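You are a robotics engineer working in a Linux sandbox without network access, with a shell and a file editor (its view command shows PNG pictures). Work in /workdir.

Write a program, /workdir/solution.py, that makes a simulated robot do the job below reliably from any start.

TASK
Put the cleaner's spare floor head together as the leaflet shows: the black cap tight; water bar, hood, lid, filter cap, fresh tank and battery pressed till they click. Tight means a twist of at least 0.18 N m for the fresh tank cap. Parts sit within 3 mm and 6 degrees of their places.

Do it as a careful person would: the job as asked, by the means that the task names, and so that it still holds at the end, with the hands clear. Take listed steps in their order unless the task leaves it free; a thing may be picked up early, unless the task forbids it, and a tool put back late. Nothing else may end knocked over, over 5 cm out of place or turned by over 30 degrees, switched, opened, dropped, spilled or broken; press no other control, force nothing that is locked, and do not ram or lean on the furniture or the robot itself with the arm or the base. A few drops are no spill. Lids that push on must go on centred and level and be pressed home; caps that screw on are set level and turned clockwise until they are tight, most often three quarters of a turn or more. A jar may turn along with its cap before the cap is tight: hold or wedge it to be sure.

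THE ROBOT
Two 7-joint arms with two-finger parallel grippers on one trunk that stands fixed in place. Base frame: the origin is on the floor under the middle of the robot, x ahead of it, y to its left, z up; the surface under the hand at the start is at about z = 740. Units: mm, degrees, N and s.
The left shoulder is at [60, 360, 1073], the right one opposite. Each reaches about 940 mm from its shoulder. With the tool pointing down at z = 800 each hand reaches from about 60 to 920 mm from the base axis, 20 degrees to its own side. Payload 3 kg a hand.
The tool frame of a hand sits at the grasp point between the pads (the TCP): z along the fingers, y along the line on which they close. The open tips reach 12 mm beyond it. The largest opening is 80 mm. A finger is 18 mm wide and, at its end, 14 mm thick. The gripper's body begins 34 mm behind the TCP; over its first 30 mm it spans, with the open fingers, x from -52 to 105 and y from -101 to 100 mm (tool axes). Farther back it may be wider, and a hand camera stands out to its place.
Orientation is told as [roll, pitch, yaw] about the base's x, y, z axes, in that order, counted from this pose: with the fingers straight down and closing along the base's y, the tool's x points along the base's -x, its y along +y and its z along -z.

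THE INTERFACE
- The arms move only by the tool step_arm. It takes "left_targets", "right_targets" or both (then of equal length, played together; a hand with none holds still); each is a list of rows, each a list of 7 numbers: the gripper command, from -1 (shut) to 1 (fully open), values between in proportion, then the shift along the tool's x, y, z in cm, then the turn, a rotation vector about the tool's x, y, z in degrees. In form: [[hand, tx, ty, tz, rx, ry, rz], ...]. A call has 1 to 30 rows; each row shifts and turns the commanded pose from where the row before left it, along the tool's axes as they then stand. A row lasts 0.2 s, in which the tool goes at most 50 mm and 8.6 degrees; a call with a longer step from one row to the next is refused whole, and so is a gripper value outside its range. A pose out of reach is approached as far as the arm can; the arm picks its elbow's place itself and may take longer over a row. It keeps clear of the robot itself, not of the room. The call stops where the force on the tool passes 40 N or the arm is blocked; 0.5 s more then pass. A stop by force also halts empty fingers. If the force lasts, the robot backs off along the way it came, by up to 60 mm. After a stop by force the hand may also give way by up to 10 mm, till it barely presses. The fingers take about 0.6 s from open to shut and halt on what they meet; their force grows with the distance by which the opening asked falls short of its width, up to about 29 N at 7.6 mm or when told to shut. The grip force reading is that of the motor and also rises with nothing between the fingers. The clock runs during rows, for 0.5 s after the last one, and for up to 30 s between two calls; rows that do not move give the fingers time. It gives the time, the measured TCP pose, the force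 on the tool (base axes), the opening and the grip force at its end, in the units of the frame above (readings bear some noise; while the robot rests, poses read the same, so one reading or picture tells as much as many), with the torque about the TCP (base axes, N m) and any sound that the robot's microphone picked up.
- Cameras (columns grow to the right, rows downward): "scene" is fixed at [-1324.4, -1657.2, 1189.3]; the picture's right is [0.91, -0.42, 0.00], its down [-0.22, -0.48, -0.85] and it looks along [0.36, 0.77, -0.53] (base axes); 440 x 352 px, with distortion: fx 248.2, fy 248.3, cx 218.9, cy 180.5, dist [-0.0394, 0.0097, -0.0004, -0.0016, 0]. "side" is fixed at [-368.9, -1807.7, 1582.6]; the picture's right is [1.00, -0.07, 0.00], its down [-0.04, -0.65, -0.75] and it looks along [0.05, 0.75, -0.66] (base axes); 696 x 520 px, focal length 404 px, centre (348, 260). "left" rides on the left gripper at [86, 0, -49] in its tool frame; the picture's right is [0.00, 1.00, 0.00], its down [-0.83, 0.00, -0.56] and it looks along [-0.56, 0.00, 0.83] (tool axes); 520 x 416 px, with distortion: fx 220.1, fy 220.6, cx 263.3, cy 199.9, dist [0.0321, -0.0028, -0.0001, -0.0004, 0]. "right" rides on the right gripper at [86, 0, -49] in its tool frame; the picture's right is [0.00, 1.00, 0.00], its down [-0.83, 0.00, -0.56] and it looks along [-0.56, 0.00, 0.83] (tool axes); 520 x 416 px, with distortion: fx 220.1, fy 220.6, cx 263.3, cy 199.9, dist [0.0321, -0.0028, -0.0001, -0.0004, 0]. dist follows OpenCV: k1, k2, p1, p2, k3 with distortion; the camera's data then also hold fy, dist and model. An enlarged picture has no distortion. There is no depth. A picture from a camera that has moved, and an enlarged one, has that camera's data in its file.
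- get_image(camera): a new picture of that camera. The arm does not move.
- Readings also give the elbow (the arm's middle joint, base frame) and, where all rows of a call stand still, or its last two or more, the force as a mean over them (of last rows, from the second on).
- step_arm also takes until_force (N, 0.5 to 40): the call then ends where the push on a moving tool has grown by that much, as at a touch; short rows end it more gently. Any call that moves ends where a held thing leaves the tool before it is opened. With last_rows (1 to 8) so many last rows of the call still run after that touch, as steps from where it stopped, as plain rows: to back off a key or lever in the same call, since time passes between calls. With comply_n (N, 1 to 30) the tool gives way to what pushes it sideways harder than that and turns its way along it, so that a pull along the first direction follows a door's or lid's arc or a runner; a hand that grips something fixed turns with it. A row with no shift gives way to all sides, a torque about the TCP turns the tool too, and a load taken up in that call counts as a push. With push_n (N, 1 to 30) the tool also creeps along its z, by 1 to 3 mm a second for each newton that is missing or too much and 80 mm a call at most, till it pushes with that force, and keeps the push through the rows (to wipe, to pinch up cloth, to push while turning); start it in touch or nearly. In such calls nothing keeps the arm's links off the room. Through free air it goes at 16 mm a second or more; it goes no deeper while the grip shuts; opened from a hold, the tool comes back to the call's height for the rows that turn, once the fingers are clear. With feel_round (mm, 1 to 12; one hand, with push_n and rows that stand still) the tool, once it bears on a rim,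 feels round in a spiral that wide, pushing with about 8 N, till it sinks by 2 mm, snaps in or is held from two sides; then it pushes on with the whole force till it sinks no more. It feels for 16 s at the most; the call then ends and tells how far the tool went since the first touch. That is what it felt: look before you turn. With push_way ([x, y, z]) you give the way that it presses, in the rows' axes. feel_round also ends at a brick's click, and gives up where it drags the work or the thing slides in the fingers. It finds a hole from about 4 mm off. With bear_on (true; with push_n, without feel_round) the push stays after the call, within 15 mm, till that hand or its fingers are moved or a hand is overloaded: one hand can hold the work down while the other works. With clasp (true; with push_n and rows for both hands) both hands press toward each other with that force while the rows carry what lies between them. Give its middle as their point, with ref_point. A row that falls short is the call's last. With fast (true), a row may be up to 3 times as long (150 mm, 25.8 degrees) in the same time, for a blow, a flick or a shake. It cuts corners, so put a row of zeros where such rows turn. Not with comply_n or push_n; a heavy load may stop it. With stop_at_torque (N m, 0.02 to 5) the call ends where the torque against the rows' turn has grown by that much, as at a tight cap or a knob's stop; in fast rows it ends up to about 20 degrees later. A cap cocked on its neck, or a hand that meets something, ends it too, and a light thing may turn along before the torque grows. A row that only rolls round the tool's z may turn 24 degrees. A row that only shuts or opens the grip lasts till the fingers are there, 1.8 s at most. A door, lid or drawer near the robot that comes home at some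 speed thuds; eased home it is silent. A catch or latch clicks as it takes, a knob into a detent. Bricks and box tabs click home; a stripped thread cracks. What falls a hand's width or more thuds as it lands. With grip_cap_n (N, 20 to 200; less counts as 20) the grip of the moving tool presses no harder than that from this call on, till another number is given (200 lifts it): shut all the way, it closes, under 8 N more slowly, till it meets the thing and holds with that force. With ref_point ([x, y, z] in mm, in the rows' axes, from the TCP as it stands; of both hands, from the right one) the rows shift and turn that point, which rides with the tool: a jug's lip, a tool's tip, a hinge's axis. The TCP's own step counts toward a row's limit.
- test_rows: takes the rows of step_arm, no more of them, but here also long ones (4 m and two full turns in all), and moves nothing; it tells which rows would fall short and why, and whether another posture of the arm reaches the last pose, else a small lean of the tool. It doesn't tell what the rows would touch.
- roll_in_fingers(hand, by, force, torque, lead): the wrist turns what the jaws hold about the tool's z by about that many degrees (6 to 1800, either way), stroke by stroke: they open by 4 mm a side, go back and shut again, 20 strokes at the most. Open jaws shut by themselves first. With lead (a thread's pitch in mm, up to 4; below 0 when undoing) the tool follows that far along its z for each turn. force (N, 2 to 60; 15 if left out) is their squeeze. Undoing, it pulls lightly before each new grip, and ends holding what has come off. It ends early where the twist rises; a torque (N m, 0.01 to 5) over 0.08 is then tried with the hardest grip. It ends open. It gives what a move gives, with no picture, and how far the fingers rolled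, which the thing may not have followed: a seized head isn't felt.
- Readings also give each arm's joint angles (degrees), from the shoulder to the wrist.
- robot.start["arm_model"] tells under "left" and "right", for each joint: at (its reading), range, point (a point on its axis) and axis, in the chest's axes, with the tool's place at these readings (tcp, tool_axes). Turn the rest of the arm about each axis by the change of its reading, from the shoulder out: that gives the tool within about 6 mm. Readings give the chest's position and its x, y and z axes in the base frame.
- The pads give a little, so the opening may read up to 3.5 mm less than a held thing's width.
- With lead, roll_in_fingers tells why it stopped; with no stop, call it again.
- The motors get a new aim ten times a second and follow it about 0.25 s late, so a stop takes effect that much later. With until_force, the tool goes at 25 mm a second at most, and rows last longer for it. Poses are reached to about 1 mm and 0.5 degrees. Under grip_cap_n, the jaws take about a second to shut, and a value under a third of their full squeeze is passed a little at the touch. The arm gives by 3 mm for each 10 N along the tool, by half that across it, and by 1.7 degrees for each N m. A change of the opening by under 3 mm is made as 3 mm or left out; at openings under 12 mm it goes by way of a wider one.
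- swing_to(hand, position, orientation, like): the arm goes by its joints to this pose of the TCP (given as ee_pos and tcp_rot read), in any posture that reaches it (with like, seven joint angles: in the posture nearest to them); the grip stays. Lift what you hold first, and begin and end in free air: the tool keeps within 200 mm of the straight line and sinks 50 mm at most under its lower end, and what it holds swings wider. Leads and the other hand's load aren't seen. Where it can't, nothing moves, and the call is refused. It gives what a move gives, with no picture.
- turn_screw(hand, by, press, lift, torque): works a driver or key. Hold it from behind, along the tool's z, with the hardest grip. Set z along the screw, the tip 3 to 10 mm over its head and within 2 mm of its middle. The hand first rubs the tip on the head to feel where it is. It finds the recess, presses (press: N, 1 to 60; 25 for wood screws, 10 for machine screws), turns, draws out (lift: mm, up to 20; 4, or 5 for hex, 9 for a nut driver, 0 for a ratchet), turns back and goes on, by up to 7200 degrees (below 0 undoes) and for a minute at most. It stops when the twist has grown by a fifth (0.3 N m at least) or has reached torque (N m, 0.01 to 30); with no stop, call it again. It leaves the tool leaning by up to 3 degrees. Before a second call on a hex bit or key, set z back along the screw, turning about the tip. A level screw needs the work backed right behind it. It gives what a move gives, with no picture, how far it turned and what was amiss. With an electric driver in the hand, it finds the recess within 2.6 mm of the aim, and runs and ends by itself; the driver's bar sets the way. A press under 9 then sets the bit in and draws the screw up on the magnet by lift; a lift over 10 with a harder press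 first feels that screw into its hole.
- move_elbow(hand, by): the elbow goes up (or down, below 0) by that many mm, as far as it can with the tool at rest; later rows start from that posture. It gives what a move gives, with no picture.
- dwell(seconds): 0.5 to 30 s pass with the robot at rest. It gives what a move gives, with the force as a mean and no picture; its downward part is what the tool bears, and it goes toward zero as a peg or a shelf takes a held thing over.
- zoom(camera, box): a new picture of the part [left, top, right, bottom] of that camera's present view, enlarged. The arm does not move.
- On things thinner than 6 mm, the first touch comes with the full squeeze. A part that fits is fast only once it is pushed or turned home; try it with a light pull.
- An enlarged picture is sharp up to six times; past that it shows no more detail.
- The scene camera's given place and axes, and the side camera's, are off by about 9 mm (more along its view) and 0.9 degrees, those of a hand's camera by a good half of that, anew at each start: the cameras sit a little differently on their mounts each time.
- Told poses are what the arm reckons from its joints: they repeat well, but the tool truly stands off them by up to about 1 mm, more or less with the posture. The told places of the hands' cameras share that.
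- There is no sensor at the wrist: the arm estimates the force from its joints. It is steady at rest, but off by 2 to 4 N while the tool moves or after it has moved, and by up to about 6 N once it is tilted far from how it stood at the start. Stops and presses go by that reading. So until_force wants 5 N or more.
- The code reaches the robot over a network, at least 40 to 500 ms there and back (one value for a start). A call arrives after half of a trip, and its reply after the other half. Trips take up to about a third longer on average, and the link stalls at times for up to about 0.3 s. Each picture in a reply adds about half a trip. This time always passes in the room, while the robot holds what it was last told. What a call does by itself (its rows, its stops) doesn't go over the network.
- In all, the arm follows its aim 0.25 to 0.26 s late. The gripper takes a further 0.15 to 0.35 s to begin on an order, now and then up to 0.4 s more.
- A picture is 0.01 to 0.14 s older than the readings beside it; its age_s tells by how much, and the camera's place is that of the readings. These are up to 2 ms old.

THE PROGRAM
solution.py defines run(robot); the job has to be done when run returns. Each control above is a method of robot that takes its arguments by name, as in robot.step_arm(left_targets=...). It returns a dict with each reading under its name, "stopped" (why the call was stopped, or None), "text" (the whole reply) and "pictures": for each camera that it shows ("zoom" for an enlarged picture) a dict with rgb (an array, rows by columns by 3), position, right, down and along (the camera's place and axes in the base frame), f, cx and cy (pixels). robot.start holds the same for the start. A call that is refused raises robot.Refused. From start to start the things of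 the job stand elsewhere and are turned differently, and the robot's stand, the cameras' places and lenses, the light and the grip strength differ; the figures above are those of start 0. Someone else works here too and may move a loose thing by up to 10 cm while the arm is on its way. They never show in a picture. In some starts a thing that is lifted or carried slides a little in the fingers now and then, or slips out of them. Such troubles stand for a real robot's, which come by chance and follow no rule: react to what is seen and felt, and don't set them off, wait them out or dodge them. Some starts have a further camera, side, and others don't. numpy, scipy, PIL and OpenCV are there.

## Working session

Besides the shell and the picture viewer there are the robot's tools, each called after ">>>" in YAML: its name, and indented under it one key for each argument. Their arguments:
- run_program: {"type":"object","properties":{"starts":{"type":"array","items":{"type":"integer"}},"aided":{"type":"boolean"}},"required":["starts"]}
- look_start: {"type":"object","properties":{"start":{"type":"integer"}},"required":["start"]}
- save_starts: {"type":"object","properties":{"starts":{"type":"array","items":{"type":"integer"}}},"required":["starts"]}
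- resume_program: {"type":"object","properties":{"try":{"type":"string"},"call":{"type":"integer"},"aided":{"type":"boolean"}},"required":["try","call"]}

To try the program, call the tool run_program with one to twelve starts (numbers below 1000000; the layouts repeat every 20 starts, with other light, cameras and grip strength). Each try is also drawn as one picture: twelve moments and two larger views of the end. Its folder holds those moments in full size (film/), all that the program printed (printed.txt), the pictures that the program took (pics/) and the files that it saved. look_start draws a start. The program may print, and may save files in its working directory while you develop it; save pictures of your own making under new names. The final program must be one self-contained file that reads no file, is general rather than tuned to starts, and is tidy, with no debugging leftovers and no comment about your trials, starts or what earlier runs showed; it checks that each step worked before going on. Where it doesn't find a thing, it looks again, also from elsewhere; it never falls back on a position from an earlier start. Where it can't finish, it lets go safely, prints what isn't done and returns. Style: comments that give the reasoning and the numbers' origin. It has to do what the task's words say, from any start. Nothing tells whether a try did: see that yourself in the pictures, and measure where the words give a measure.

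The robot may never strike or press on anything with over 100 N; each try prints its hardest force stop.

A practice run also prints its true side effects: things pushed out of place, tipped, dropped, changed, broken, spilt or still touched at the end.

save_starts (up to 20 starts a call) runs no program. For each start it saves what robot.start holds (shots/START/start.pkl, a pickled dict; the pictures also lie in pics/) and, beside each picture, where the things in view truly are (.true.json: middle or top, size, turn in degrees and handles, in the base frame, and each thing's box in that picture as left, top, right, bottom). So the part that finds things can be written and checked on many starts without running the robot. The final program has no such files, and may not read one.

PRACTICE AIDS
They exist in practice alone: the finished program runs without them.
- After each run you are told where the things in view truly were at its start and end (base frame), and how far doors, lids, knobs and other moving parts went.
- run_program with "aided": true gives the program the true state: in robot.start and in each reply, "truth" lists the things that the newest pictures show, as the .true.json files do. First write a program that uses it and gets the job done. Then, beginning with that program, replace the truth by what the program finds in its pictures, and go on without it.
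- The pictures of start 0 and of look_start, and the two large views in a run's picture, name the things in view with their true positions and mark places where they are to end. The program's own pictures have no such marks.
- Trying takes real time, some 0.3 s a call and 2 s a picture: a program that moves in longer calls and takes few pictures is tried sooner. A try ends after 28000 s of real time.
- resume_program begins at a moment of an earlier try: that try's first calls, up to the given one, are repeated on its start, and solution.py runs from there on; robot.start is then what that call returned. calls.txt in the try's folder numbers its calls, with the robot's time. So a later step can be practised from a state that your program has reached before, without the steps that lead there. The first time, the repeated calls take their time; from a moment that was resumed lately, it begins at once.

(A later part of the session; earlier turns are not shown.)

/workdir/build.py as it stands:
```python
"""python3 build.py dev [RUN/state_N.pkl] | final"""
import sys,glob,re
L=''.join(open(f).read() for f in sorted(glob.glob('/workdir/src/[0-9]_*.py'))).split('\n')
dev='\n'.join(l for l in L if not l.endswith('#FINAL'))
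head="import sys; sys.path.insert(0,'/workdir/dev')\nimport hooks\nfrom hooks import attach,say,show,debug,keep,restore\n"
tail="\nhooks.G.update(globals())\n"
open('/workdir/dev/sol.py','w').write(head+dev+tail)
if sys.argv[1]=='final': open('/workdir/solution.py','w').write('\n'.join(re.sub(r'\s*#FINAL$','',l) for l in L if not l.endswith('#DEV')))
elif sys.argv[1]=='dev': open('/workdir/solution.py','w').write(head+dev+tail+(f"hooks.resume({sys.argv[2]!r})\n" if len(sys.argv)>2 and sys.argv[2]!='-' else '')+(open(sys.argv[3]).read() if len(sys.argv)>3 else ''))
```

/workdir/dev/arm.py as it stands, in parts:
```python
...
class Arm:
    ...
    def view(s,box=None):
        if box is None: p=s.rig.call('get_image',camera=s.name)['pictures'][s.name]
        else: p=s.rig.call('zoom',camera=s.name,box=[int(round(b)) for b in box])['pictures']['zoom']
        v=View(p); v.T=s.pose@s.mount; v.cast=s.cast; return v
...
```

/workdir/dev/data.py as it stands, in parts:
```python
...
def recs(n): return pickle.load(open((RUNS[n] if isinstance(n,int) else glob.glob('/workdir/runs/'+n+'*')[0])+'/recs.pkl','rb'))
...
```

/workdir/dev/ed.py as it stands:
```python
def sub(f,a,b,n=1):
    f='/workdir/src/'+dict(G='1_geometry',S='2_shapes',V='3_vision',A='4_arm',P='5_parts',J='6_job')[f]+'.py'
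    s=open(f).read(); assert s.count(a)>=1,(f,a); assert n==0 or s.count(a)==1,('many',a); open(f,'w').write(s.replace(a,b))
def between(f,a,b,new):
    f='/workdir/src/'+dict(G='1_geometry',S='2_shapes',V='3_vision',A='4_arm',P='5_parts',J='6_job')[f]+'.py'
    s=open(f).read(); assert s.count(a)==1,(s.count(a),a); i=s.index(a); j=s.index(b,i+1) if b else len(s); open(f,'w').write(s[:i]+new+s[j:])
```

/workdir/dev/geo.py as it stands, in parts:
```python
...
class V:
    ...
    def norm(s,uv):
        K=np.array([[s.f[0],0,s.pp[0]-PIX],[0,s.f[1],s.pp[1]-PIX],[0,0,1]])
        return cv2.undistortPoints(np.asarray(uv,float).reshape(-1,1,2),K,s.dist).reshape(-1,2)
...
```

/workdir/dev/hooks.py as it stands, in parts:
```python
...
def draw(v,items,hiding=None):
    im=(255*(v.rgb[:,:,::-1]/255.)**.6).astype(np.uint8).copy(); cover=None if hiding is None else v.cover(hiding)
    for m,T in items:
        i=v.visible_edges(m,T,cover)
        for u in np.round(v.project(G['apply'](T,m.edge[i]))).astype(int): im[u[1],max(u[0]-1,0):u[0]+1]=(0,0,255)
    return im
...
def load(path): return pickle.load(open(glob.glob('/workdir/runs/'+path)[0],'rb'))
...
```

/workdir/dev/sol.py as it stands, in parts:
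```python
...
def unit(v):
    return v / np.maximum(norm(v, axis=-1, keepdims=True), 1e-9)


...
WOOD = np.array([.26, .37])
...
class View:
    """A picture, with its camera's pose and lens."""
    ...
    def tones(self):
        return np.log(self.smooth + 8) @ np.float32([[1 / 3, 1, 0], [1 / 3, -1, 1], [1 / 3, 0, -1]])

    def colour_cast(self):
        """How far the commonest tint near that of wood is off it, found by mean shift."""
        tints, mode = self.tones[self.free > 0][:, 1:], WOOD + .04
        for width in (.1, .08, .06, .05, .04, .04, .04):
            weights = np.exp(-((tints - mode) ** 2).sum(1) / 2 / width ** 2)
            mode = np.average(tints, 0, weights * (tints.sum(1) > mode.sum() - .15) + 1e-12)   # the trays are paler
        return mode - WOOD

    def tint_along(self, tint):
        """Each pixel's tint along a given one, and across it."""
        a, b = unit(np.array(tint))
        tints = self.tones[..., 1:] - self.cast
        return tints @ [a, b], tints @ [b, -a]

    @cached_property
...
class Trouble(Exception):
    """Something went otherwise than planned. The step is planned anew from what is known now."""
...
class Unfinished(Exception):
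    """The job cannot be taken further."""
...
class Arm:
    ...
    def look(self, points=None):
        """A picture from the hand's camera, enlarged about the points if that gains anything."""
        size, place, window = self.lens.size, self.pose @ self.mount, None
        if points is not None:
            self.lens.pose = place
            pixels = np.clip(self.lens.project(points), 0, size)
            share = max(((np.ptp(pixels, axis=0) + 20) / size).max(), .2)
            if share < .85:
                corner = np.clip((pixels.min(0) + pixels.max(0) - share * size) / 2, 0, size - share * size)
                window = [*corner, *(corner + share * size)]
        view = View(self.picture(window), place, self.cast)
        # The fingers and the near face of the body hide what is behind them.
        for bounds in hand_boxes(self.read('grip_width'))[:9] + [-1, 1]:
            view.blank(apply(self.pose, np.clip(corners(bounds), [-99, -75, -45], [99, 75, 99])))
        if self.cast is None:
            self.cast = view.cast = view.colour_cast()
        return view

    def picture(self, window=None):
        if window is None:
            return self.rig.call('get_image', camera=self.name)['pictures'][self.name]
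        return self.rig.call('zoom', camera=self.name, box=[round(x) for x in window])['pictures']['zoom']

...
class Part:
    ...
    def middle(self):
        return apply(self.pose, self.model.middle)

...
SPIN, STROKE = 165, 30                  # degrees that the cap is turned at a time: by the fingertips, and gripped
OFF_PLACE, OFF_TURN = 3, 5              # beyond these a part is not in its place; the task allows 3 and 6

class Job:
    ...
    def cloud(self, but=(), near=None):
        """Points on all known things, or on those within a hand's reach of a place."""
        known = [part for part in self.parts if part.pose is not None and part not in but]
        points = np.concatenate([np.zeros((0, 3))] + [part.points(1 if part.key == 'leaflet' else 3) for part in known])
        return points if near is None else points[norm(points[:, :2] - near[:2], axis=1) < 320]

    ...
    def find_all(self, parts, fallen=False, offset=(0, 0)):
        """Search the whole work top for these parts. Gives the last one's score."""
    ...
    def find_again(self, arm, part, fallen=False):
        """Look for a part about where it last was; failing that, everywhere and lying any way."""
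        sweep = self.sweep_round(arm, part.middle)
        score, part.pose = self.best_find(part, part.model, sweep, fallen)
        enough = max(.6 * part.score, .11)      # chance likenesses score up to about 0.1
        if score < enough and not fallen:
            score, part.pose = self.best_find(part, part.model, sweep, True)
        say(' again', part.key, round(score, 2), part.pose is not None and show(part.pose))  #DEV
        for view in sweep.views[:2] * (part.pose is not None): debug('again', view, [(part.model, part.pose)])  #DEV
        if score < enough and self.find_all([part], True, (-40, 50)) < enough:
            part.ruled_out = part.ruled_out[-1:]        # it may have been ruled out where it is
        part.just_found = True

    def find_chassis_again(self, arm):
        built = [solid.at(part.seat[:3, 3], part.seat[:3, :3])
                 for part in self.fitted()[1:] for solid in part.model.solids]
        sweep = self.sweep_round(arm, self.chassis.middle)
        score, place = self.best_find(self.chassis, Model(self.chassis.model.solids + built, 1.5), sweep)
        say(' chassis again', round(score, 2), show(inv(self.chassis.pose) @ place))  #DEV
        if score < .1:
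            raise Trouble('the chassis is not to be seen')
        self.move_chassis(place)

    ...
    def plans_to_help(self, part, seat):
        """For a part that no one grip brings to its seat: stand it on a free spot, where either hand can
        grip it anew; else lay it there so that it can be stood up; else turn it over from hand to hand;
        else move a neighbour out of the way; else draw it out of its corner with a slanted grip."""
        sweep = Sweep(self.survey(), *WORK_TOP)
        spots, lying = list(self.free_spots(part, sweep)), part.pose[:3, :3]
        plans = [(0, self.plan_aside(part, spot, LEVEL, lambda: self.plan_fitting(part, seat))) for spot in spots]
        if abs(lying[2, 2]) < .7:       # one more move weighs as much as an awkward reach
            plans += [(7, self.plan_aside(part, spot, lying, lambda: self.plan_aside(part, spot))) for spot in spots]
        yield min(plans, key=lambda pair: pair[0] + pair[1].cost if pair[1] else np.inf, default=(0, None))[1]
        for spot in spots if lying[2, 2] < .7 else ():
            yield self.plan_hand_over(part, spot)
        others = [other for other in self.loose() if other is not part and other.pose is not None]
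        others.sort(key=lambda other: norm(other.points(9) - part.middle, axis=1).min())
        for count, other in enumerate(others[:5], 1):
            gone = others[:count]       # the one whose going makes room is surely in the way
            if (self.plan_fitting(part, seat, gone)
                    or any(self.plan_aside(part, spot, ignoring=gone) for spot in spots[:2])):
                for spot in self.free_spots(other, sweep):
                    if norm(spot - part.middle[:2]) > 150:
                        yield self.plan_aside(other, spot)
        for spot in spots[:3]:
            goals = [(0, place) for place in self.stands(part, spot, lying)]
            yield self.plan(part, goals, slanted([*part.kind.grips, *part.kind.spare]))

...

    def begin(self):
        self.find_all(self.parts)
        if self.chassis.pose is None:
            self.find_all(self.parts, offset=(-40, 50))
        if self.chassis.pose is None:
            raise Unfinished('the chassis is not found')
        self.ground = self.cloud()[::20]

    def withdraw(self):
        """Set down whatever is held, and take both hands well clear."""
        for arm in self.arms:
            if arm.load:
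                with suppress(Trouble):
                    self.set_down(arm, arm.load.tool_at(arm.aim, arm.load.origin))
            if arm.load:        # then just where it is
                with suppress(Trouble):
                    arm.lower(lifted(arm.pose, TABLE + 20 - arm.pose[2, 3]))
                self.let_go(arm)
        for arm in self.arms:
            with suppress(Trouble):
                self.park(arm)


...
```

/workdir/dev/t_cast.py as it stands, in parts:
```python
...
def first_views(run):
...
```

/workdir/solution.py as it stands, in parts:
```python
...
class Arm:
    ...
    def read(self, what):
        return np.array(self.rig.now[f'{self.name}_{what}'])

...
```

```bash
cd /workdir; cat > dev/e.py <<'E'
from ed import *
between('V','    def colour_cast(self):','    def tint_along(self, tint):','''    def colour_cast(self):
        """How far the wood's tint is off its usual one. Of the brownish pixels the paler half may be tray;
        from the middle of the other half, a mean shift climbs to the commonest tint."""
        tints = self.tones[self.free > 0][:, 1:]
        along, across = (x[self.free > 0] for x in self.tint_along(WOOD))
        brown = np.flatnonzero((abs(along - norm(WOOD)) < .25) & (abs(across) < .15))
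        if len(brown) < 100:
            return np.zeros(2)
        mode = np.median(tints[brown[along[brown] >= np.median(along[brown])]], 0)
        for width in (.06, .05, .04, .04, .04):
            mode = np.average(tints, 0, np.exp(-((tints - mode) ** 2).sum(1) / 2 / width ** 2))
        return mode - WOOD

''')
sub('A','''        view = View(self.picture(window), place, self.cast)
''','''        view = View(self.picture(window), place)
''')
sub('A','''        if self.cast is None:
            self.cast = view.cast = view.colour_cast()
''','''        self.cast = view.cast = view.colour_cast() if self.cast is None else self.cast
''')
between('J','    def begin(self):','    def withdraw(self):','''    def begin(self):
        """Find everything. Poor finds are sought once more, from elsewhere and with the colours judged anew."""
        self.find_all(self.parts)
        poor = [part for part in self.parts if part.score < CHANCE + .03]
        if poor:
            poor = self.parts if self.chassis in poor else poor
            for arm in self.arms:
                arm.cast = None
            for part in poor:
                part.score = 0
            self.find_all(poor, offset=(-40, 50))
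        if self.chassis.score < CHANCE:
            raise Unfinished('the chassis is not found')
        self.ground = self.cloud()[::20]

''')
sub('J','''        enough = max(.6 * part.score, .11)      # chance likenesses score up to about 0.1
''','''        enough = max(.6 * part.score, CHANCE + .01)
''')
sub('J','''        if score < .1:
            raise Trouble('the chassis is not to be seen')''','''        if score < CHANCE:
            raise Trouble('the chassis is not to be seen')''')
sub('J','''OFF_PLACE, OFF_TURN = 3, 5 ''','''CHANCE = .1                             # a search scores up to this by chance, and 0.2 to 0.7 on the right thing
OFF_PLACE, OFF_TURN = 3, 5 ''')
sub('J','''                    if norm(spot - part.middle[:2]) > 150:
''','''                    if norm(spot - part.middle[:2]) > max(150, norm((other.middle - part.middle)[:2]) + 50):
''')
E
(cd dev && python3 e.py) && python3 build.py dev - && cat > dev/t_cast3.py <<'E'
from t_cast import *
seen=set(); A=[]; rng=np.random.default_rng(0)
for run in sorted(glob.glob('/workdir/runs/0[2-5]*_start*')):
    n=run.split('start')[-1]
    if n in seen or not glob.glob(run+'/recs.pkl'): continue
    try: V=first_views(run)
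    except Exception as e: continue
    if len(V)<2: continue
    seen.add(n)
    for h in V:
        v=V[h][0]; v.cast=(0,0); c=v.colour_cast(); T=v.tones.copy()
        for want in [(-.12,-.15),(.15,.16),(-.09,.02),(.09,-.02),(0,-.12),(.03,.14)]:
            v.tones=T+np.float32([0,*(np.array(want)-c)]); e=v.colour_cast()-want; A.append(abs(e).max())
            if abs(e).max()>.02: print(n,h,c.round(2),want,e.round(2))
print(len(A),np.percentile(A,[50,90,99,100]))
E
cd dev; time python3 t_cast3.py
```

```text
20 right [-0.03 -0.08] (-0.12, -0.15) [0.01 0.02]
20 right [-0.03 -0.08] (0.15, 0.16) [-0.02 -0.03]
20 right [-0.03 -0.08] (0.03, 0.14) [-0.01 -0.02]
25 left [0.03 0.06] (0.15, 0.16) [-0.06 -0.1 ]
39 left [ 0.03 -0.01] (0.15, 0.16) [-0.04 -0.06]
39 right [-0.01 -0.01] (0.15, 0.16) [-0.07 -0.12]
30 right [0.   0.08] (0.15, 0.16) [-0.01 -0.02]
58 left [0.02 0.01] (0.15, 0.16) [-0.05 -0.1 ]
58 right [-0.01  0.  ] (0.15, 0.16) [-0.06 -0.11]
65 left [-0.05 -0.07] (0.15, 0.16) [-0.05 -0.09]
80 left [ 0.01 -0.01] (0.15, 0.16) [-0.02 -0.04]
80 right [-0.03 -0.01] (0.15, 0.16) [-0.01 -0.03]
98 left [-0.01 -0.06] (0.15, 0.16) [-0.05 -0.08]
98 left [-0.01 -0.06] (0.03, 0.14) [-0.01 -0.02]
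98 right [-0.05 -0.07] (0.15, 0.16) [-0.05 -0.09]
98 right [-0.05 -0.07] (0.09, -0.02) [-0.01 -0.03]
98 right [-0.05 -0.07] (0.03, 0.14) [-0.04 -0.08]
99 left [-0.02 -0.01] (0.15, 0.16) [-0.03 -0.05]
99 right [-0.05 -0.01] (0.15, 0.16) [-0.06 -0.13]
129 right [0.01 0.  ] (0.15, 0.16) [-0.01 -0.02]
480 [0.   0.   0.09 0.13]
real	0m40.586s
user	0m35.524s
sys	0m1.327s
```

```bash
cd /workdir/dev; cat > t_cast3.py <<'E'
from t_cast import *
def cast(tints,pc,widths):
    a,b=unit(WOOD); along,across=tints@[a,b],tints@[b,-a]
    brown=np.flatnonzero((abs(along-norm(WOOD))<.28)&(abs(across)<.15))
    mode=np.median(tints[brown[along[brown]>=np.percentile(along[brown],pc)]],0)
    for width in widths: mode=np.average(tints,0,np.exp(-((tints-mode)**2).sum(1)/2/width**2))
    return mode-WOOD
seen=set(); A={}; D=[]
for run in sorted(glob.glob('/workdir/runs/0[2-5]*_start*')):
    n=run.split('start')[-1]
    if n in seen or not glob.glob(run+'/recs.pkl'): continue
    try: V=first_views(run)
    except Exception as e: continue
    if len(V)<2: continue
    seen.add(n)
    for h in V:
        v=V[h][0]; D.append((n,h,np.array(v.cast),v.tones[v.free>0][::5,1:]))
for pc in (50,75,85):
  for widths in ((.06,.05,.04,.04,.04),(.04,)*6,(.03,)*4+(.04,)*2):
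    E=[];O=[]
    for n,h,old,T in D:
        c=cast(T,pc,widths); O.append(abs(c-old).max() if (n,h)!=('128','left') else 0)
        for want in [(-.12,-.15),(.15,.16),(-.09,.02),(.09,-.02),(0,-.12),(.03,.14)]:
            E.append(abs(cast(T+(np.array(want)-c),pc,widths)-want).max())
    print(pc,widths,np.percentile(E,[50,90,99,100]).round(3).tolist(),'vs old',np.percentile(O,[50,90,100]).round(3).tolist())
E
time python3 t_cast3.py
```

```text
50 (0.06, 0.05, 0.04, 0.04, 0.04) [0.0, 0.003, 0.088, 0.109] vs old [0.001, 0.003, 0.013]
50 (0.04, 0.04, 0.04, 0.04, 0.04, 0.04) [0.0, 0.002, 0.091, 0.112] vs old [0.0, 0.001, 0.008]
50 (0.03, 0.03, 0.03, 0.03, 0.04, 0.04) [0.0, 0.002, 0.101, 0.119] vs old [0.0, 0.003, 0.028]
75 (0.06, 0.05, 0.04, 0.04, 0.04) [0.0, 0.001, 0.003, 0.037] vs old [0.0, 0.002, 0.019]
75 (0.04, 0.04, 0.04, 0.04, 0.04, 0.04) [0.0, 0.0, 0.002, 0.006] vs old [0.0, 0.002, 0.044]
75 (0.03, 0.03, 0.03, 0.03, 0.04, 0.04) [0.0, 0.001, 0.004, 0.006] vs old [0.001, 0.004, 0.058]
85 (0.06, 0.05, 0.04, 0.04, 0.04) [0.0, 0.0, 0.002, 0.017] vs old [0.0, 0.003, 0.028]
85 (0.04, 0.04, 0.04, 0.04, 0.04, 0.04) [0.0, 0.0, 0.002, 0.003] vs old [0.0, 0.003, 0.047]
85 (0.03, 0.03, 0.03, 0.03, 0.04, 0.04) [0.0, 0.001, 0.008, 0.032] vs old [0.001, 0.007, 0.058]
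real	1m1.563s
user	0m58.662s
sys	0m1.204s
```

```bash
cd /workdir; cat > dev/e.py <<'E'
from ed import *
between('V','    def colour_cast(self):','    def tint_along(self, tint):','''    def colour_cast(self):
        """How far the wood's tint is off its usual one. The paler of the brownish pixels are tray or gloss,
        so a mean shift climbs to the commonest tint from among the deepest fifth."""
        tints = self.tones[self.free > 0][:, 1:]
        along, across = (x[self.free > 0] for x in self.tint_along(WOOD))
        brown = (abs(along - norm(WOOD)) < .28) & (abs(across) < .15)
        if not brown.any():
            return np.zeros(2)
        mode = np.median(tints[brown & (along >= np.percentile(along[brown], 80))], 0)
        for width in (.06, .05, .04, .04, .04, .04):
            mode = np.average(tints, 0, np.exp(-((tints - mode) ** 2).sum(1) / 2 / width ** 2))
        return mode - WOOD

''')
E
(cd dev && python3 e.py) && python3 build.py dev - && cat > dev/t_find2.py <<'E'
from t_cast import *
import hooks,io,contextlib
class FakeRobot: pass
for run in sys.argv[1:]:
    V=first_views('/workdir/runs/'+run); n=int(run.split('start')[1])
    for h in V:
        v=V[h][0]; v.cast=(0,0); c=v.colour_cast(); print(h,c)
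        for v in V[h]: v.cast=c
    r=FakeRobot(); r.start=pickle.load(open(f'/workdir/shots/{n%20}/start.pkl','rb')); J=Job(r)
    J.survey=lambda offset=0:V['left']+V['right']; J.begin()
    ims=[hooks.draw(v,[(p.model,p.pose) for p in J.parts]) for v in (V['left'][0],V['left'][3],V['right'][0])]
    cv2.imwrite('/workdir/dev/t.png',np.hstack(ims))
E
cd dev; time python3 t_find2.py 050_start128
```

```text
left [-0.07 -0.11]
right [-0.03 -0.08]
found chassis:0.33 leaflet:0.31 hood:0.43 bar:0.67 roller:0.51 roller:0.47 basket:0.42 float:0.46 foam:0.68 comb:0.32 comb:0.28 sieve:0.54 filter_cap:0.40 fresh:0.34 battery:0.38 lid:0.44 dirty:0.20 cap:0.33 wheel:0.27 wheel:0.26
real	0m27.243s
user	0m29.977s
sys	0m0.703s
```

View /workdir/dev/t.png

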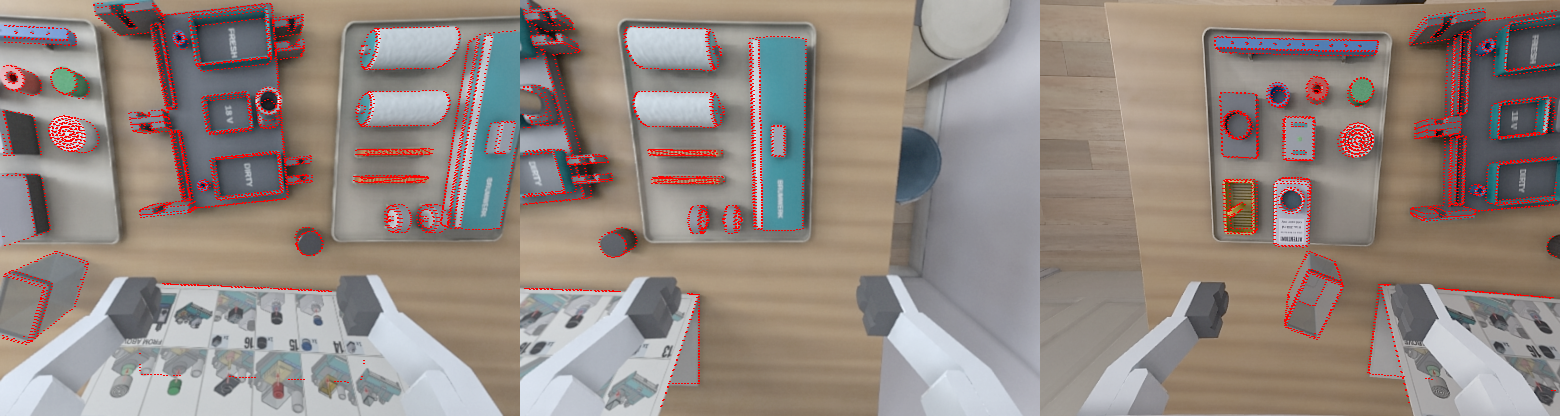

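```bash
cd /workdir; python3 build.py final; awk 'length>120' solution.py | head; grep -n 'say(\|debug(\|#DEV\|#FINAL\|hooks' solution.py; python3 -c "import ast;ast.parse(open('solution.py').read())"; python3 -m pyflakes solution.py 2>&1 | head; cp solution.py dev/final_v4.py; rm -rf dev/src_v4; cp -r src dev/src_v4; wc solution.py
```

```text
python3.13: No module named pyflakes
  2099  14843 115649 solution.py
```

>>> run_program:
  starts: [132,133,134,135,136,137]

```text
start 132: the program ran to its end; ended at 782 s after 404 calls; force stops 1, the hardest at 40 N; side effects: none; picture: runs/051_start132/film.png
truly, at the start (base frame, mm): floor head chassis middle [413.0, 156.0, 778.0], turned -93.0 degrees; rear wheel middle [573.0, 477.0, 766.0], turned -90.0 degrees; short roller middle [331.0, 409.0, 767.0], turned -90.0 degrees; lint comb middle [469.0, 409.0, 758.0], turned -90.0 degrees; rear wheel middle [573.0, 423.0, 766.0], turned -90.0 degrees; short roller middle [408.0, 409.0, 767.0], turned -90.0 degrees; lint comb middle [511.0, 409.0, 758.0], turned -90.0 degrees; small dirty-water tank middle [535.0, -75.0, 783.0], turned -87.0 degrees; dirt basket middle [545.0, -253.0, 777.0], turned -87.0 degrees; red float middle [358.0, -142.0, 756.0], turned -87.0 degrees; foam filter middle [354.0, -76.0, 755.0], turned -87.0 degrees; inlet sieve middle [351.0, -207.0, 755.0], turned -87.0 degrees; water bar middle [303.0, -177.0, 757.0], turned -87.0 degrees; roller hood middle [452.0, 550.0, 763.0], turned 0.0 degrees; dirty tank lid middle [417.0, -259.0, 757.0], turned -87.0 degrees; filter cap middle [426.0, -75.0, 757.0], turned -87.0 degrees
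truly, at the end (base frame, mm): floor head chassis middle [413.0, 157.0, 778.0], turned -93.0 degrees; rear wheel middle [524.0, 59.0, 763.0], turned -93.0 degrees; rear wheel middle [533.0, 242.0, 763.0], turned -93.0 degrees; lint comb middle [350.0, 228.0, 776.0], turned 87.0 degrees; small dirty-water tank middle [440.0, 63.0, 801.0], turned 87.0 degrees; dirt basket middle [439.0, 64.0, 799.0], turned -93.0 degrees; red float middle [439.0, 64.0, 782.0], turned -135.0 degrees; foam filter middle [440.0, 63.0, 860.0], turned -92.0 degrees; inlet sieve middle [426.0, 247.0, 846.0], turned 0.0 degrees; water bar middle [375.0, 159.0, 776.0], turned -93.0 degrees; roller hood middle [318.0, 162.0, 799.0], turned -93.0 degrees; dirty tank lid middle [440.0, 63.0, 848.0], turned -93.0 degrees; filter cap middle [440.0, 63.0, 863.0], turned -105.0 degrees; small fresh-water tank middle [450.0, 246.0, 806.0], turned -93.0 degrees; fresh tank cap middle [427.0, 247.0, 847.0], turned 53.0 degrees; battery pack middle [427.0, 156.0, 786.0], turned -93.0 degrees
All parts are fitted. 6 catches have clicked; the cap bore 0.81 N m.

start 133: the program ran to its end; ended at 920 s after 433 calls; force stops 0; side effects: none; picture: runs/051_start133/film.png
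truly, at the start (base frame, mm): floor head chassis middle [445.0, -5.0, 778.0], turned -88.0 degrees; rear wheel middle [573.0, 327.0, 766.0], turned -90.0 degrees; short roller middle [331.0, 259.0, 767.0], turned -90.0 degrees; lint comb middle [469.0, 259.0, 758.0], turned -90.0 degrees; rear wheel middle [645.0, 271.0, 762.0], turned 162.0 degrees; short roller middle [408.0, 259.0, 767.0], turned -90.0 degrees; lint comb middle [511.0, 259.0, 758.0], turned -90.0 degrees; small dirty-water tank middle [549.0, -239.0, 783.0], turned -90.0 degrees; dirt basket middle [552.0, -417.0, 777.0], turned -90.0 degrees; red float middle [378.0, -311.0, 756.0], turned 106.0 degrees; foam filter middle [369.0, -231.0, 755.0], turned -90.0 degrees; inlet sieve middle [360.0, -361.0, 755.0], turned -90.0 degrees; water bar middle [314.0, -330.0, 757.0], turned -90.0 degrees; roller hood middle [452.0, 400.0, 763.0], turned 0.0 degrees; dirty tank lid middle [424.0, -417.0, 757.0], turned -90.0 degrees; filter cap middle [441.0, -233.0, 757.0], turned -90.0 degrees
truly, at the end (base frame, mm): floor head chassis middle [445.0, -5.0, 778.0], turned -88.0 degrees; rear wheel middle [565.0, -92.0, 763.0], turned 92.0 degrees; short roller middle [342.0, 60.0, 765.0], turned -88.0 degrees; small dirty-water tank middle [481.0, -95.0, 801.0], turned -88.0 degrees; dirt basket middle [481.0, -95.0, 799.0], turned -88.0 degrees; water bar middle [407.0, -6.0, 776.0], turned -88.0 degrees; roller hood middle [351.0, -8.0, 799.0], turned -88.0 degrees; dirty tank lid middle [481.0, -95.0, 848.0], turned -88.0 degrees; filter cap middle [481.0, -95.0, 863.0], turned -102.0 degrees; small fresh-water tank middle [474.0, 88.0, 806.0], turned -88.0 degrees; fresh tank cap middle [451.0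, 88.0, 848.0], turned -123.0 degrees; battery pack middle [459.0, -4.0, 786.0], turned -89.0 degrees; parts tray middle [452.0, -329.0, 747.0], turned -90.0 degrees; parts tray middle [452.0, 315.0, 746.0], turned -90.0 degrees
All parts are fitted. 6 catches have clicked; the cap bore 0.61 N m.

start 134: the program ran to its end; ended at 1716 s after 693 calls; force stops 0; side effects: none; picture: runs/051_start134/film.png
truly, at the start (base frame, mm): floor head chassis middle [508.0, 157.0, 778.0], turned -96.0 degrees; rear wheel middle [623.0, 477.0, 766.0], turned -90.0 degrees; short roller middle [381.0, 409.0, 767.0], turned -90.0 degrees; lint comb middle [519.0, 409.0, 758.0], turned -90.0 degrees; rear wheel middle [623.0, 423.0, 766.0], turned -90.0 degrees; short roller middle [458.0, 409.0, 767.0], turned -90.0 degrees; lint comb middle [577.0, 429.0, 758.0], turned 87.0 degrees; small dirty-water tank middle [603.0, -85.0, 783.0], turned -91.0 degrees; dirt basket middle [603.0, -263.0, 777.0], turned -91.0 degrees; red float middle [409.0, -127.0, 756.0], turned -107.0 degrees; foam filter middle [423.0, -75.0, 755.0], turned -91.0 degrees; inlet sieve middle [411.0, -205.0, 755.0], turned -91.0 degrees; water bar middle [366.0, -172.0, 757.0], turned -91.0 degrees; roller hood middle [502.0, 550.0, 763.0], turned 0.0 degrees; dirty tank lid middle [475.0, -261.0, 757.0], turned -91.0 degrees; filter cap middle [495.0, -78.0, 757.0], turned -91.0 degrees
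truly, at the end (base frame, mm): floor head chassis middle [508.0, 157.0, 778.0], turned -96.0 degrees; rear wheel middle [633.0, 237.0, 763.0], turned -96.0 degrees; short roller middle [413.0, 235.0, 765.0], turned 84.0 degrees; lint comb middle [435.0, 96.0, 776.0], turned -96.0 degrees; rear wheel middle [614.0, 54.0, 763.0], turned -96.0 degrees; short roller middle [400.0, 99.0, 765.0], turned -96.0 degrees; lint comb middle [449.0, 232.0, 776.0], turned 84.0 degrees; small dirty-water tank middle [532.0, 62.0, 801.0], turned 84.0 degrees; dirt basket middle [532.0, 62.0, 799.0], turned -95.0 degrees; inlet sieve middle [527.0, 248.0, 847.0], turned -7.0 degrees; water bar middle [471.0, 161.0, 776.0], turned -96.0 degrees; roller hood middle [414.0, 167.0, 799.0], turned -96.0 degrees; dirty tank lid middle [532.0, 62.0, 848.0], turned -96.0 degrees; filter cap middle [532.0, 62.0, 863.0], turned -156.0 degrees; small fresh-water tank middle [550.0, 246.0, 806.0], turned -96.0 degrees; fresh tank cap middle [941.0, 488.0, 761.0], turned -123.0 degrees
Stopped: no grip is found for it. Not fitted: black cap, battery.

start 135: the program ran to its end; ended at 1038 s after 501 calls; force stops 0; side effects: none; picture: runs/051_start135/film.png
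truly, at the start (base frame, mm): floor head chassis middle [480.0, 167.0, 778.0], turned -90.0 degrees; rear wheel middle [699.0, 416.0, 762.0], turned 15.0 degrees; short roller middle [381.0, 409.0, 767.0], turned -90.0 degrees; lint comb middle [519.0, 409.0, 758.0], turned -90.0 degrees; rear wheel middle [698.0, 522.0, 762.0], turned -97.0 degrees; short roller middle [458.0, 409.0, 767.0], turned -90.0 degrees; lint comb middle [561.0, 409.0, 758.0], turned -90.0 degrees; small dirty-water tank middle [600.0, -75.0, 783.0], turned -90.0 degrees; dirt basket middle [602.0, -253.0, 777.0], turned -90.0 degrees; red float middle [420.0, -133.0, 756.0], turned -90.0 degrees; foam filter middle [420.0, -67.0, 755.0], turned -90.0 degrees; inlet sieve middle [410.0, -197.0, 755.0], turned -90.0 degrees; water bar middle [364.0, -165.0, 757.0], turned -90.0 degrees; roller hood middle [502.0, 550.0, 763.0], turned 0.0 degrees; dirty tank lid middle [474.0, -253.0, 757.0], turned -90.0 degrees; filter cap middle [492.0, -69.0, 757.0], turned -90.0 degrees
truly, at the end (base frame, mm): floor head chassis middle [479.0, 167.0, 778.0], turned -90.0 degrees; rear wheel middle [594.0, 74.0, 763.0], turned 90.0 degrees; short roller middle [378.0, 235.0, 765.0], turned 89.0 degrees; lint comb middle [412.0, 100.0, 776.0], turned -91.0 degrees; rear wheel middle [596.0, 258.0, 763.0], turned -90.0 degrees; short roller middle [377.0, 100.0, 765.0], turned -90.0 degrees; lint comb middle [413.0, 236.0, 776.0], turned -91.0 degrees; small dirty-water tank middle [511.0, 75.0, 801.0], turned 90.0 degrees; dirt basket middle [511.0, 75.0, 799.0], turned -90.0 degrees; red float middle [511.0, 76.0, 782.0], turned -123.0 degrees; foam filter middle [512.0, 75.0, 860.0], turned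 -119.0 degrees; inlet sieve middle [489.0, 259.0, 847.0], turned 0.0 degrees; water bar middle [441.0, 168.0, 776.0], turned -90.0 degrees; roller hood middle [384.0, 168.0, 799.0], turned -91.0 degrees; dirty tank lid middle [511.0, 75.0, 848.0], turned -90.0 degrees; filter cap middle [511.0, 75.0, 863.0], turned -77.0 degrees
All parts are fitted. 6 catches have clicked; the cap bore 0.54 N m.

start 136: the program ran to its end; ended at 787 s after 417 calls; force stops 0; side effects: none; picture: runs/051_start136/film.png
truly, at the start (base frame, mm): floor head chassis middle [478.0, 48.0, 778.0], turned -96.0 degrees; rear wheel middle [694.0, 307.0, 762.0], turned -143.0 degrees; short roller middle [381.0, 309.0, 767.0], turned -90.0 degrees; lint comb middle [519.0, 309.0, 758.0], turned -90.0 degrees; rear wheel middle [700.0, 399.0, 762.0], turned 37.0 degrees; short roller middle [458.0, 309.0, 767.0], turned -90.0 degrees; lint comb middle [561.0, 309.0, 758.0], turned -90.0 degrees; small dirty-water tank middle [581.0, -175.0, 783.0], turned -84.0 degrees; dirt basket middle [601.0, -352.0, 777.0], turned -84.0 degrees; red float middle [408.0, -251.0, 756.0], turned -84.0 degrees; foam filter middle [401.0, -186.0, 755.0], turned -84.0 degrees; inlet sieve middle [404.0, -316.0, 755.0], turned -84.0 degrees; water bar middle [351.0, -306.0, 757.0], turned 96.0 degrees; roller hood middle [502.0, 450.0, 763.0], turned 0.0 degrees; dirty tank lid middle [474.0, -365.0, 757.0], turned -84.0 degrees; filter cap middle [473.0, -180.0, 757.0], turned -84.0 degrees
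truly, at the end (base frame, mm): floor head chassis middle [478.0, 48.0, 778.0], turned -96.0 degrees; rear wheel middle [584.0, -55.0, 763.0], turned -96.0 degrees; short roller middle [384.0, 127.0, 765.0], turned -96.0 degrees; lint comb middle [404.0, -13.0, 776.0], turned -96.0 degrees; rear wheel middle [602.0, 128.0, 763.0], turned 84.0 degrees; short roller middle [370.0, -9.0, 765.0], turned -96.0 degrees; lint comb middle [418.0, 123.0, 776.0], turned -96.0 degrees; small dirty-water tank middle [501.0, -46.0, 801.0], turned -96.0 degrees; dirt basket middle [501.0, -46.0, 799.0], turned -96.0 degrees; red float middle [501.0, -47.0, 782.0], turned -16.0 degrees; foam filter middle [501.0, -45.0, 860.0], turned -91.0 degrees; inlet sieve middle [496.0, 138.0, 846.0], turned -32.0 degrees; water bar middle [440.0, 52.0, 776.0], turned 84.0 degrees; roller hood middle [384.0, 58.0, 799.0], turned -96.0 degrees; dirty tank lid middle [501.0, -46.0, 848.0], turned -96.0 degrees; filter cap middle [501.0, -46.0, 863.0], turned -104.0 degrees
All parts are fitted. 6 catches have clicked; the cap bore 0.67 N m.

start 137: the program ran to its end; ended at 1063 s after 472 calls; force stops 0; side effects: none; picture: runs/051_start137/film.png
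truly, at the start (base frame, mm): floor head chassis middle [441.0, 148.0, 778.0], turned -96.0 degrees; rear wheel middle [576.0, 480.0, 766.0], turned -90.0 degrees; short roller middle [334.0, 412.0, 767.0], turned -90.0 degrees; lint comb middle [472.0, 412.0, 758.0], turned -90.0 degrees; rear wheel middle [576.0, 426.0, 766.0], turned -90.0 degrees; short roller middle [411.0, 412.0, 767.0], turned -90.0 degrees; lint comb middle [514.0, 412.0, 758.0], turned -90.0 degrees; small dirty-water tank middle [715.0, -141.0, 779.0], turned -173.0 degrees; dirt basket middle [535.0, -268.0, 777.0], turned -92.0 degrees; red float middle [344.0, -141.0, 756.0], turned 97.0 degrees; foam filter middle [359.0, -76.0, 755.0], turned -92.0 degrees; inlet sieve middle [345.0, -205.0, 755.0], turned -92.0 degrees; water bar middle [300.0, -172.0, 757.0], turned -92.0 degrees; roller hood middle [455.0, 553.0, 763.0], turned 0.0 degrees; dirty tank lid middle [407.0, -264.0, 757.0], turned -92.0 degrees; filter cap middle [431.0, -80.0, 757.0], turned -92.0 degrees
truly, at the end (base frame, mm): floor head chassis middle [441.0, 148.0, 778.0], turned -96.0 degrees; rear wheel middle [547.0, 45.0, 763.0], turned -96.0 degrees; rear wheel middle [566.0, 227.0, 763.0], turned -96.0 degrees; lint comb middle [382.0, 223.0, 776.0], turned -96.0 degrees; small dirty-water tank middle [464.0, 54.0, 801.0], turned -96.0 degrees; red float middle [465.0, 54.0, 782.0], turned 63.0 degrees; foam filter middle [464.0, 54.0, 860.0], turned -50.0 degrees; inlet sieve middle [459.0, 239.0, 847.0], turned 11.0 degrees; water bar middle [403.0, 152.0, 776.0], turned -96.0 degrees; roller hood middle [347.0, 158.0, 799.0], turned -96.0 degrees; dirty tank lid middle [464.0, 54.0, 848.0],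 turned -96.0 degrees; filter cap middle [464.0, 54.0, 863.0], turned -157.0 degrees; small fresh-water tank middle [483.0, 236.0, 806.0], turned -96.0 degrees; fresh tank cap middle [460.0, 239.0, 848.0], turned -71.0 degrees; battery pack middle [455.0, 147.0, 786.0], turned -96.0 degrees; parts tray middle [455.0, 468.0, 746.0], turned -90.0 degrees
All parts are fitted. 6 catches have clicked; the cap bore 0.62 N m.
```

```bash
cd /workdir; ls runs/051_start134 runs/051_start134/pics | head -30; wc -l runs/051_start134/calls.txt; sed -n '330,470p' runs/051_start134/calls.txt | cut -c1-170
```

```text
runs/051_start134:
calls.txt
film
film.png
pics
printed.txt
solution.py

runs/051_start134/pics:
000_left.json
000_left.png
000_right.json
000_right.png
000_scene.json
000_scene.png
000_side.json
000_side.png
005_zoom.json
005_zoom.png
007_zoom.json
007_zoom.png
008_zoom.json
008_zoom.png
009_left.json
009_left.png
012_left.json
012_left.png
015_left.json
015_left.png
017_left.json
693 runs/051_start134/calls.txt
330 659.3 s step_arm
331 661.0 s step_arm
332 662.6 s step_arm
333 664.9 s step_arm
334 665.8 s step_arm
335 667.7 s step_arm
336 669.4 s step_arm
337 673.0 s step_arm
338 673.3 s get_image
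339 675.4 s step_arm
340 675.6 s get_image
341 677.8 s step_arm
342 678.8 s move_elbow
343 679.0 s get_image
344 683.5 s step_arm
345 683.8 s get_image
346 686.4 s step_arm
347 686.6 s get_image
348 690.1 s step_arm
349 690.3 s get_image
350 692.8 s step_arm
351 693.9 s move_elbow
352 694.1 s get_image
353 696.2 s step_arm
354 697.5 s move_elbow
355 700.7 s step_arm
356 701.0 s get_image
357 703.7 s step_arm
358 703.9 s get_image
359 711.1 s step_arm
360 714.8 s step_arm
361 715.0 s get_image
362 717.4 s step_arm
363 717.7 s get_image
364 721.0 s step_arm
365 721.2 s get_image
366 723.7 s step_arm
367 723.9 s get_image
368 726.2 s step_arm
369 729.2 s step_arm
370 729.4 s get_image
371 731.9 s step_arm
372 732.1 s get_image
373 765.8 s step_arm
374 769.2 s step_arm
375 769.4 s get_image
376 771.9 s step_arm
377 772.2 s get_image
378 775.7 s step_arm
379 776.0 s get_image
380 778.7 s step_arm
381 778.9 s get_image
382 781.1 s step_arm
383 784.3 s step_arm
384 784.5 s get_image
385 787.0 s step_arm
386 787.2 s get_image
387 799.6 s step_arm
388 803.5 s step_arm
389 804.5 s move_elbow
390 804.8 s get_image
391 807.1 s step_arm
392 807.3 s get_image
393 810.7 s step_arm
394 810.9 s get_image
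395 813.4 s step_arm
396 813.6 s get_image
397 815.9 s step_arm
398 818.9 s step_arm
399 819.1 s get_image
400 821.6 s step_arm
401 821.8 s get_image
402 855.4 s step_arm
403 858.8 s step_arm
404 859.8 s move_elbow
405 860.0 s get_image
406 862.6 s step_arm
407 864.1 s move_elbow
408 864.3 s get_image
409 867.6 s step_arm
410 867.8 s get_image
411 870.5 s step_arm
412 870.7 s get_image
413 872.8 s step_arm
414 876.0 s step_arm
415 876.2 s get_image
416 878.7 s step_arm
417 878.9 s get_image
418 890.8 s step_arm
419 894.6 s step_arm
420 894.8 s get_image
421 897.1 s step_arm
422 897.4 s get_image
423 900.7 s step_arm
424 901.0 s get_image
425 903.4 s step_arm
426 903.7 s get_image
427 906.0 s step_arm
428 909.1 s step_arm
429 909.3 s get_image
430 911.8 s step_arm
431 912.0 s get_image
432 945.6 s step_arm
433 949.0 s step_arm
434 950.0 s move_elbow
435 950.2 s get_image
436 952.7 s step_arm
437 952.9 s get_image
438 956.2 s step_arm
439 956.4 s get_image
440 958.9 s step_arm
441 959.1 s get_image
442 961.2 s step_arm
443 964.4 s step_arm
444 965.4 s move_elbow
445 965.6 s get_image
446 968.3 s step_arm
447 969.7 s move_elbow
448 969.9 s get_image
449 982.1 s step_arm
450 985.9 s step_arm
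451 987.6 s move_elbow
452 987.8 s get_image
453 990.2 s step_arm
454 990.4 s get_image
455 993.7 s step_arm
456 994.0 s get_image
457 996.5 s step_arm
458 996.7 s get_image
459 999.0 s step_arm
460 1002.0 s step_arm
461 1002.2 s get_image
462 1004.7 s step_arm
463 1004.9 s get_image
464 1038.5 s step_arm
465 1041.9 s step_arm
466 1042.2 s get_image
467 1044.7 s step_arm
468 1044.9 s get_image
469 1048.2 s step_arm
470 1048.5 s get_image
```

View /workdir/runs/051_start134/film.png

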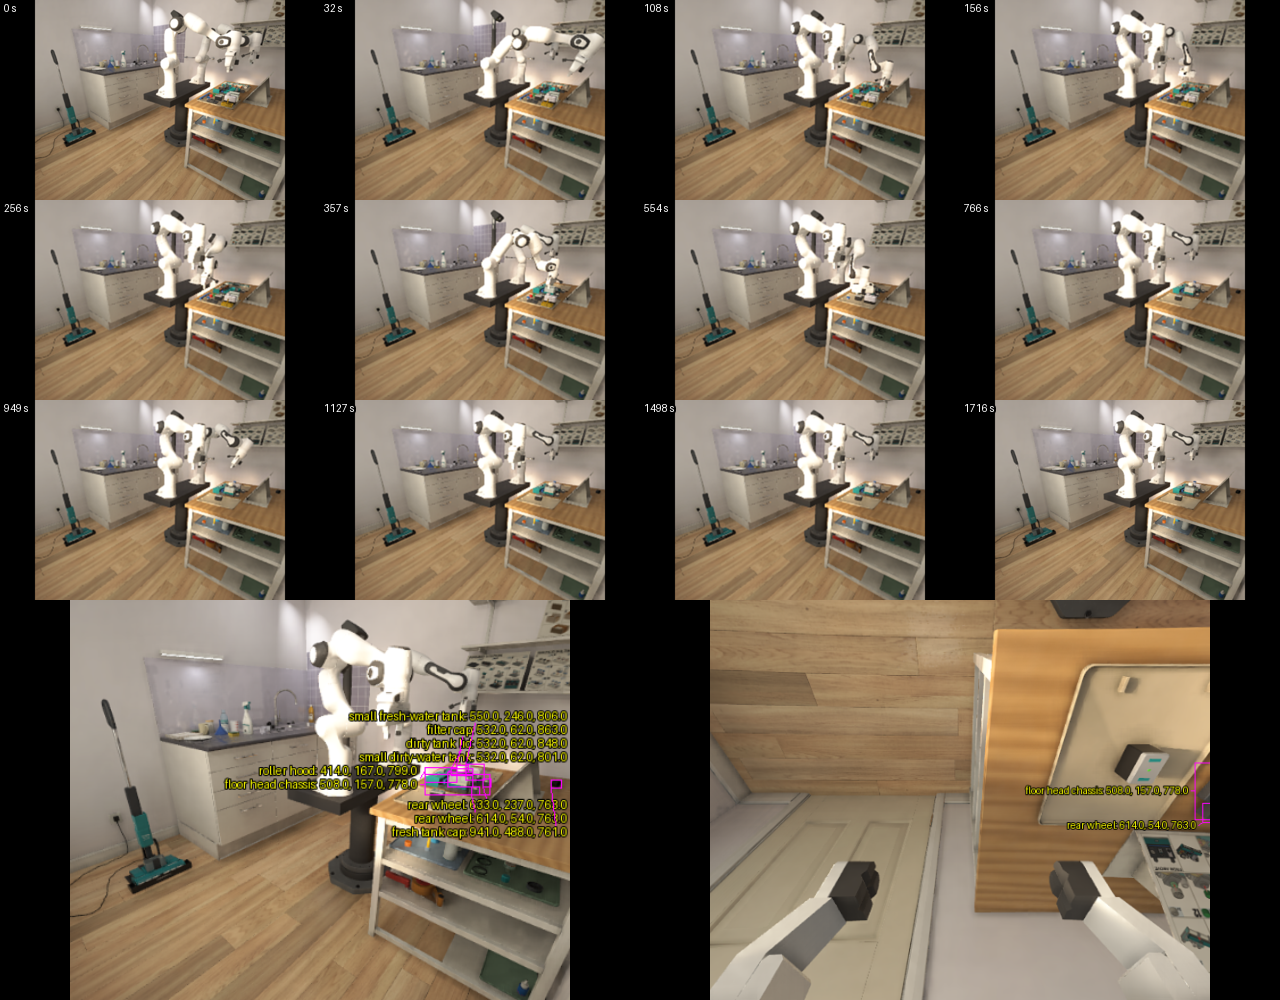

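```bash
cd /workdir; sed -n '305,345p' runs/051_start134/calls.txt | tr '\n' ';'; echo; ls runs/051_start134/pics | grep png | awk -F_ '$1>=300 && $1<=400' | tr '\n' ' '; python3 - <<'E'
import cv2,numpy as np,glob,json,os
fs=[f for f in sorted(glob.glob('runs/051_start134/pics/*.png')) if 315<=int(os.path.basename(f)[:3])<=372][:12]
ims=[]
for f in fs:
    im=cv2.resize(cv2.imread(f),(400,320)); j=json.load(open(f[:-3]+'json')); cv2.putText(im,os.path.basename(f)+str(np.round(j['position']).astype(int).tolist()),(3,14),0,.45,(255,255,255),1); ims.append(im)
ims+=[ims[0]*0]*(12-len(ims))
cv2.imwrite('dev/t.png',np.vstack([np.hstack(ims[i:i+4]) for i in (0,4,8)]))
E
```

```text
305 610.6 s step_arm;306 611.5 s step_arm;307 613.6 s step_arm;308 615.4 s step_arm;309 621.6 s step_arm;310 621.8 s zoom;311 623.4 s step_arm;312 626.6 s step_arm;313 628.3 s step_arm;314 629.8 s step_arm;315 634.7 s step_arm;316 634.9 s zoom;317 636.7 s step_arm;318 638.2 s step_arm;319 639.7 s step_arm;320 641.2 s step_arm;321 642.8 s step_arm;322 644.1 s step_arm;323 645.6 s step_arm;324 647.4 s step_arm;325 648.7 s step_arm;326 648.9 s zoom;327 654.5 s step_arm;328 654.8 s zoom;329 656.4 s step_arm;330 659.3 s step_arm;331 661.0 s step_arm;332 662.6 s step_arm;333 664.9 s step_arm;334 665.8 s step_arm;335 667.7 s step_arm;336 669.4 s step_arm;337 673.0 s step_arm;338 673.3 s get_image;339 675.4 s step_arm;340 675.6 s get_image;341 677.8 s step_arm;342 678.8 s move_elbow;343 679.0 s get_image;344 683.5 s step_arm;345 683.8 s get_image;
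301_zoom.png 313_zoom.png 315_zoom.png 322_zoom.png 335_zoom.png 341_zoom.png 354_zoom.png 360_zoom.png 371_zoom.png 373_zoom.png 383_left.png 385_left.png 388_left.png 391_left.png 393_left.png 395_left.png 398_left.png 
```

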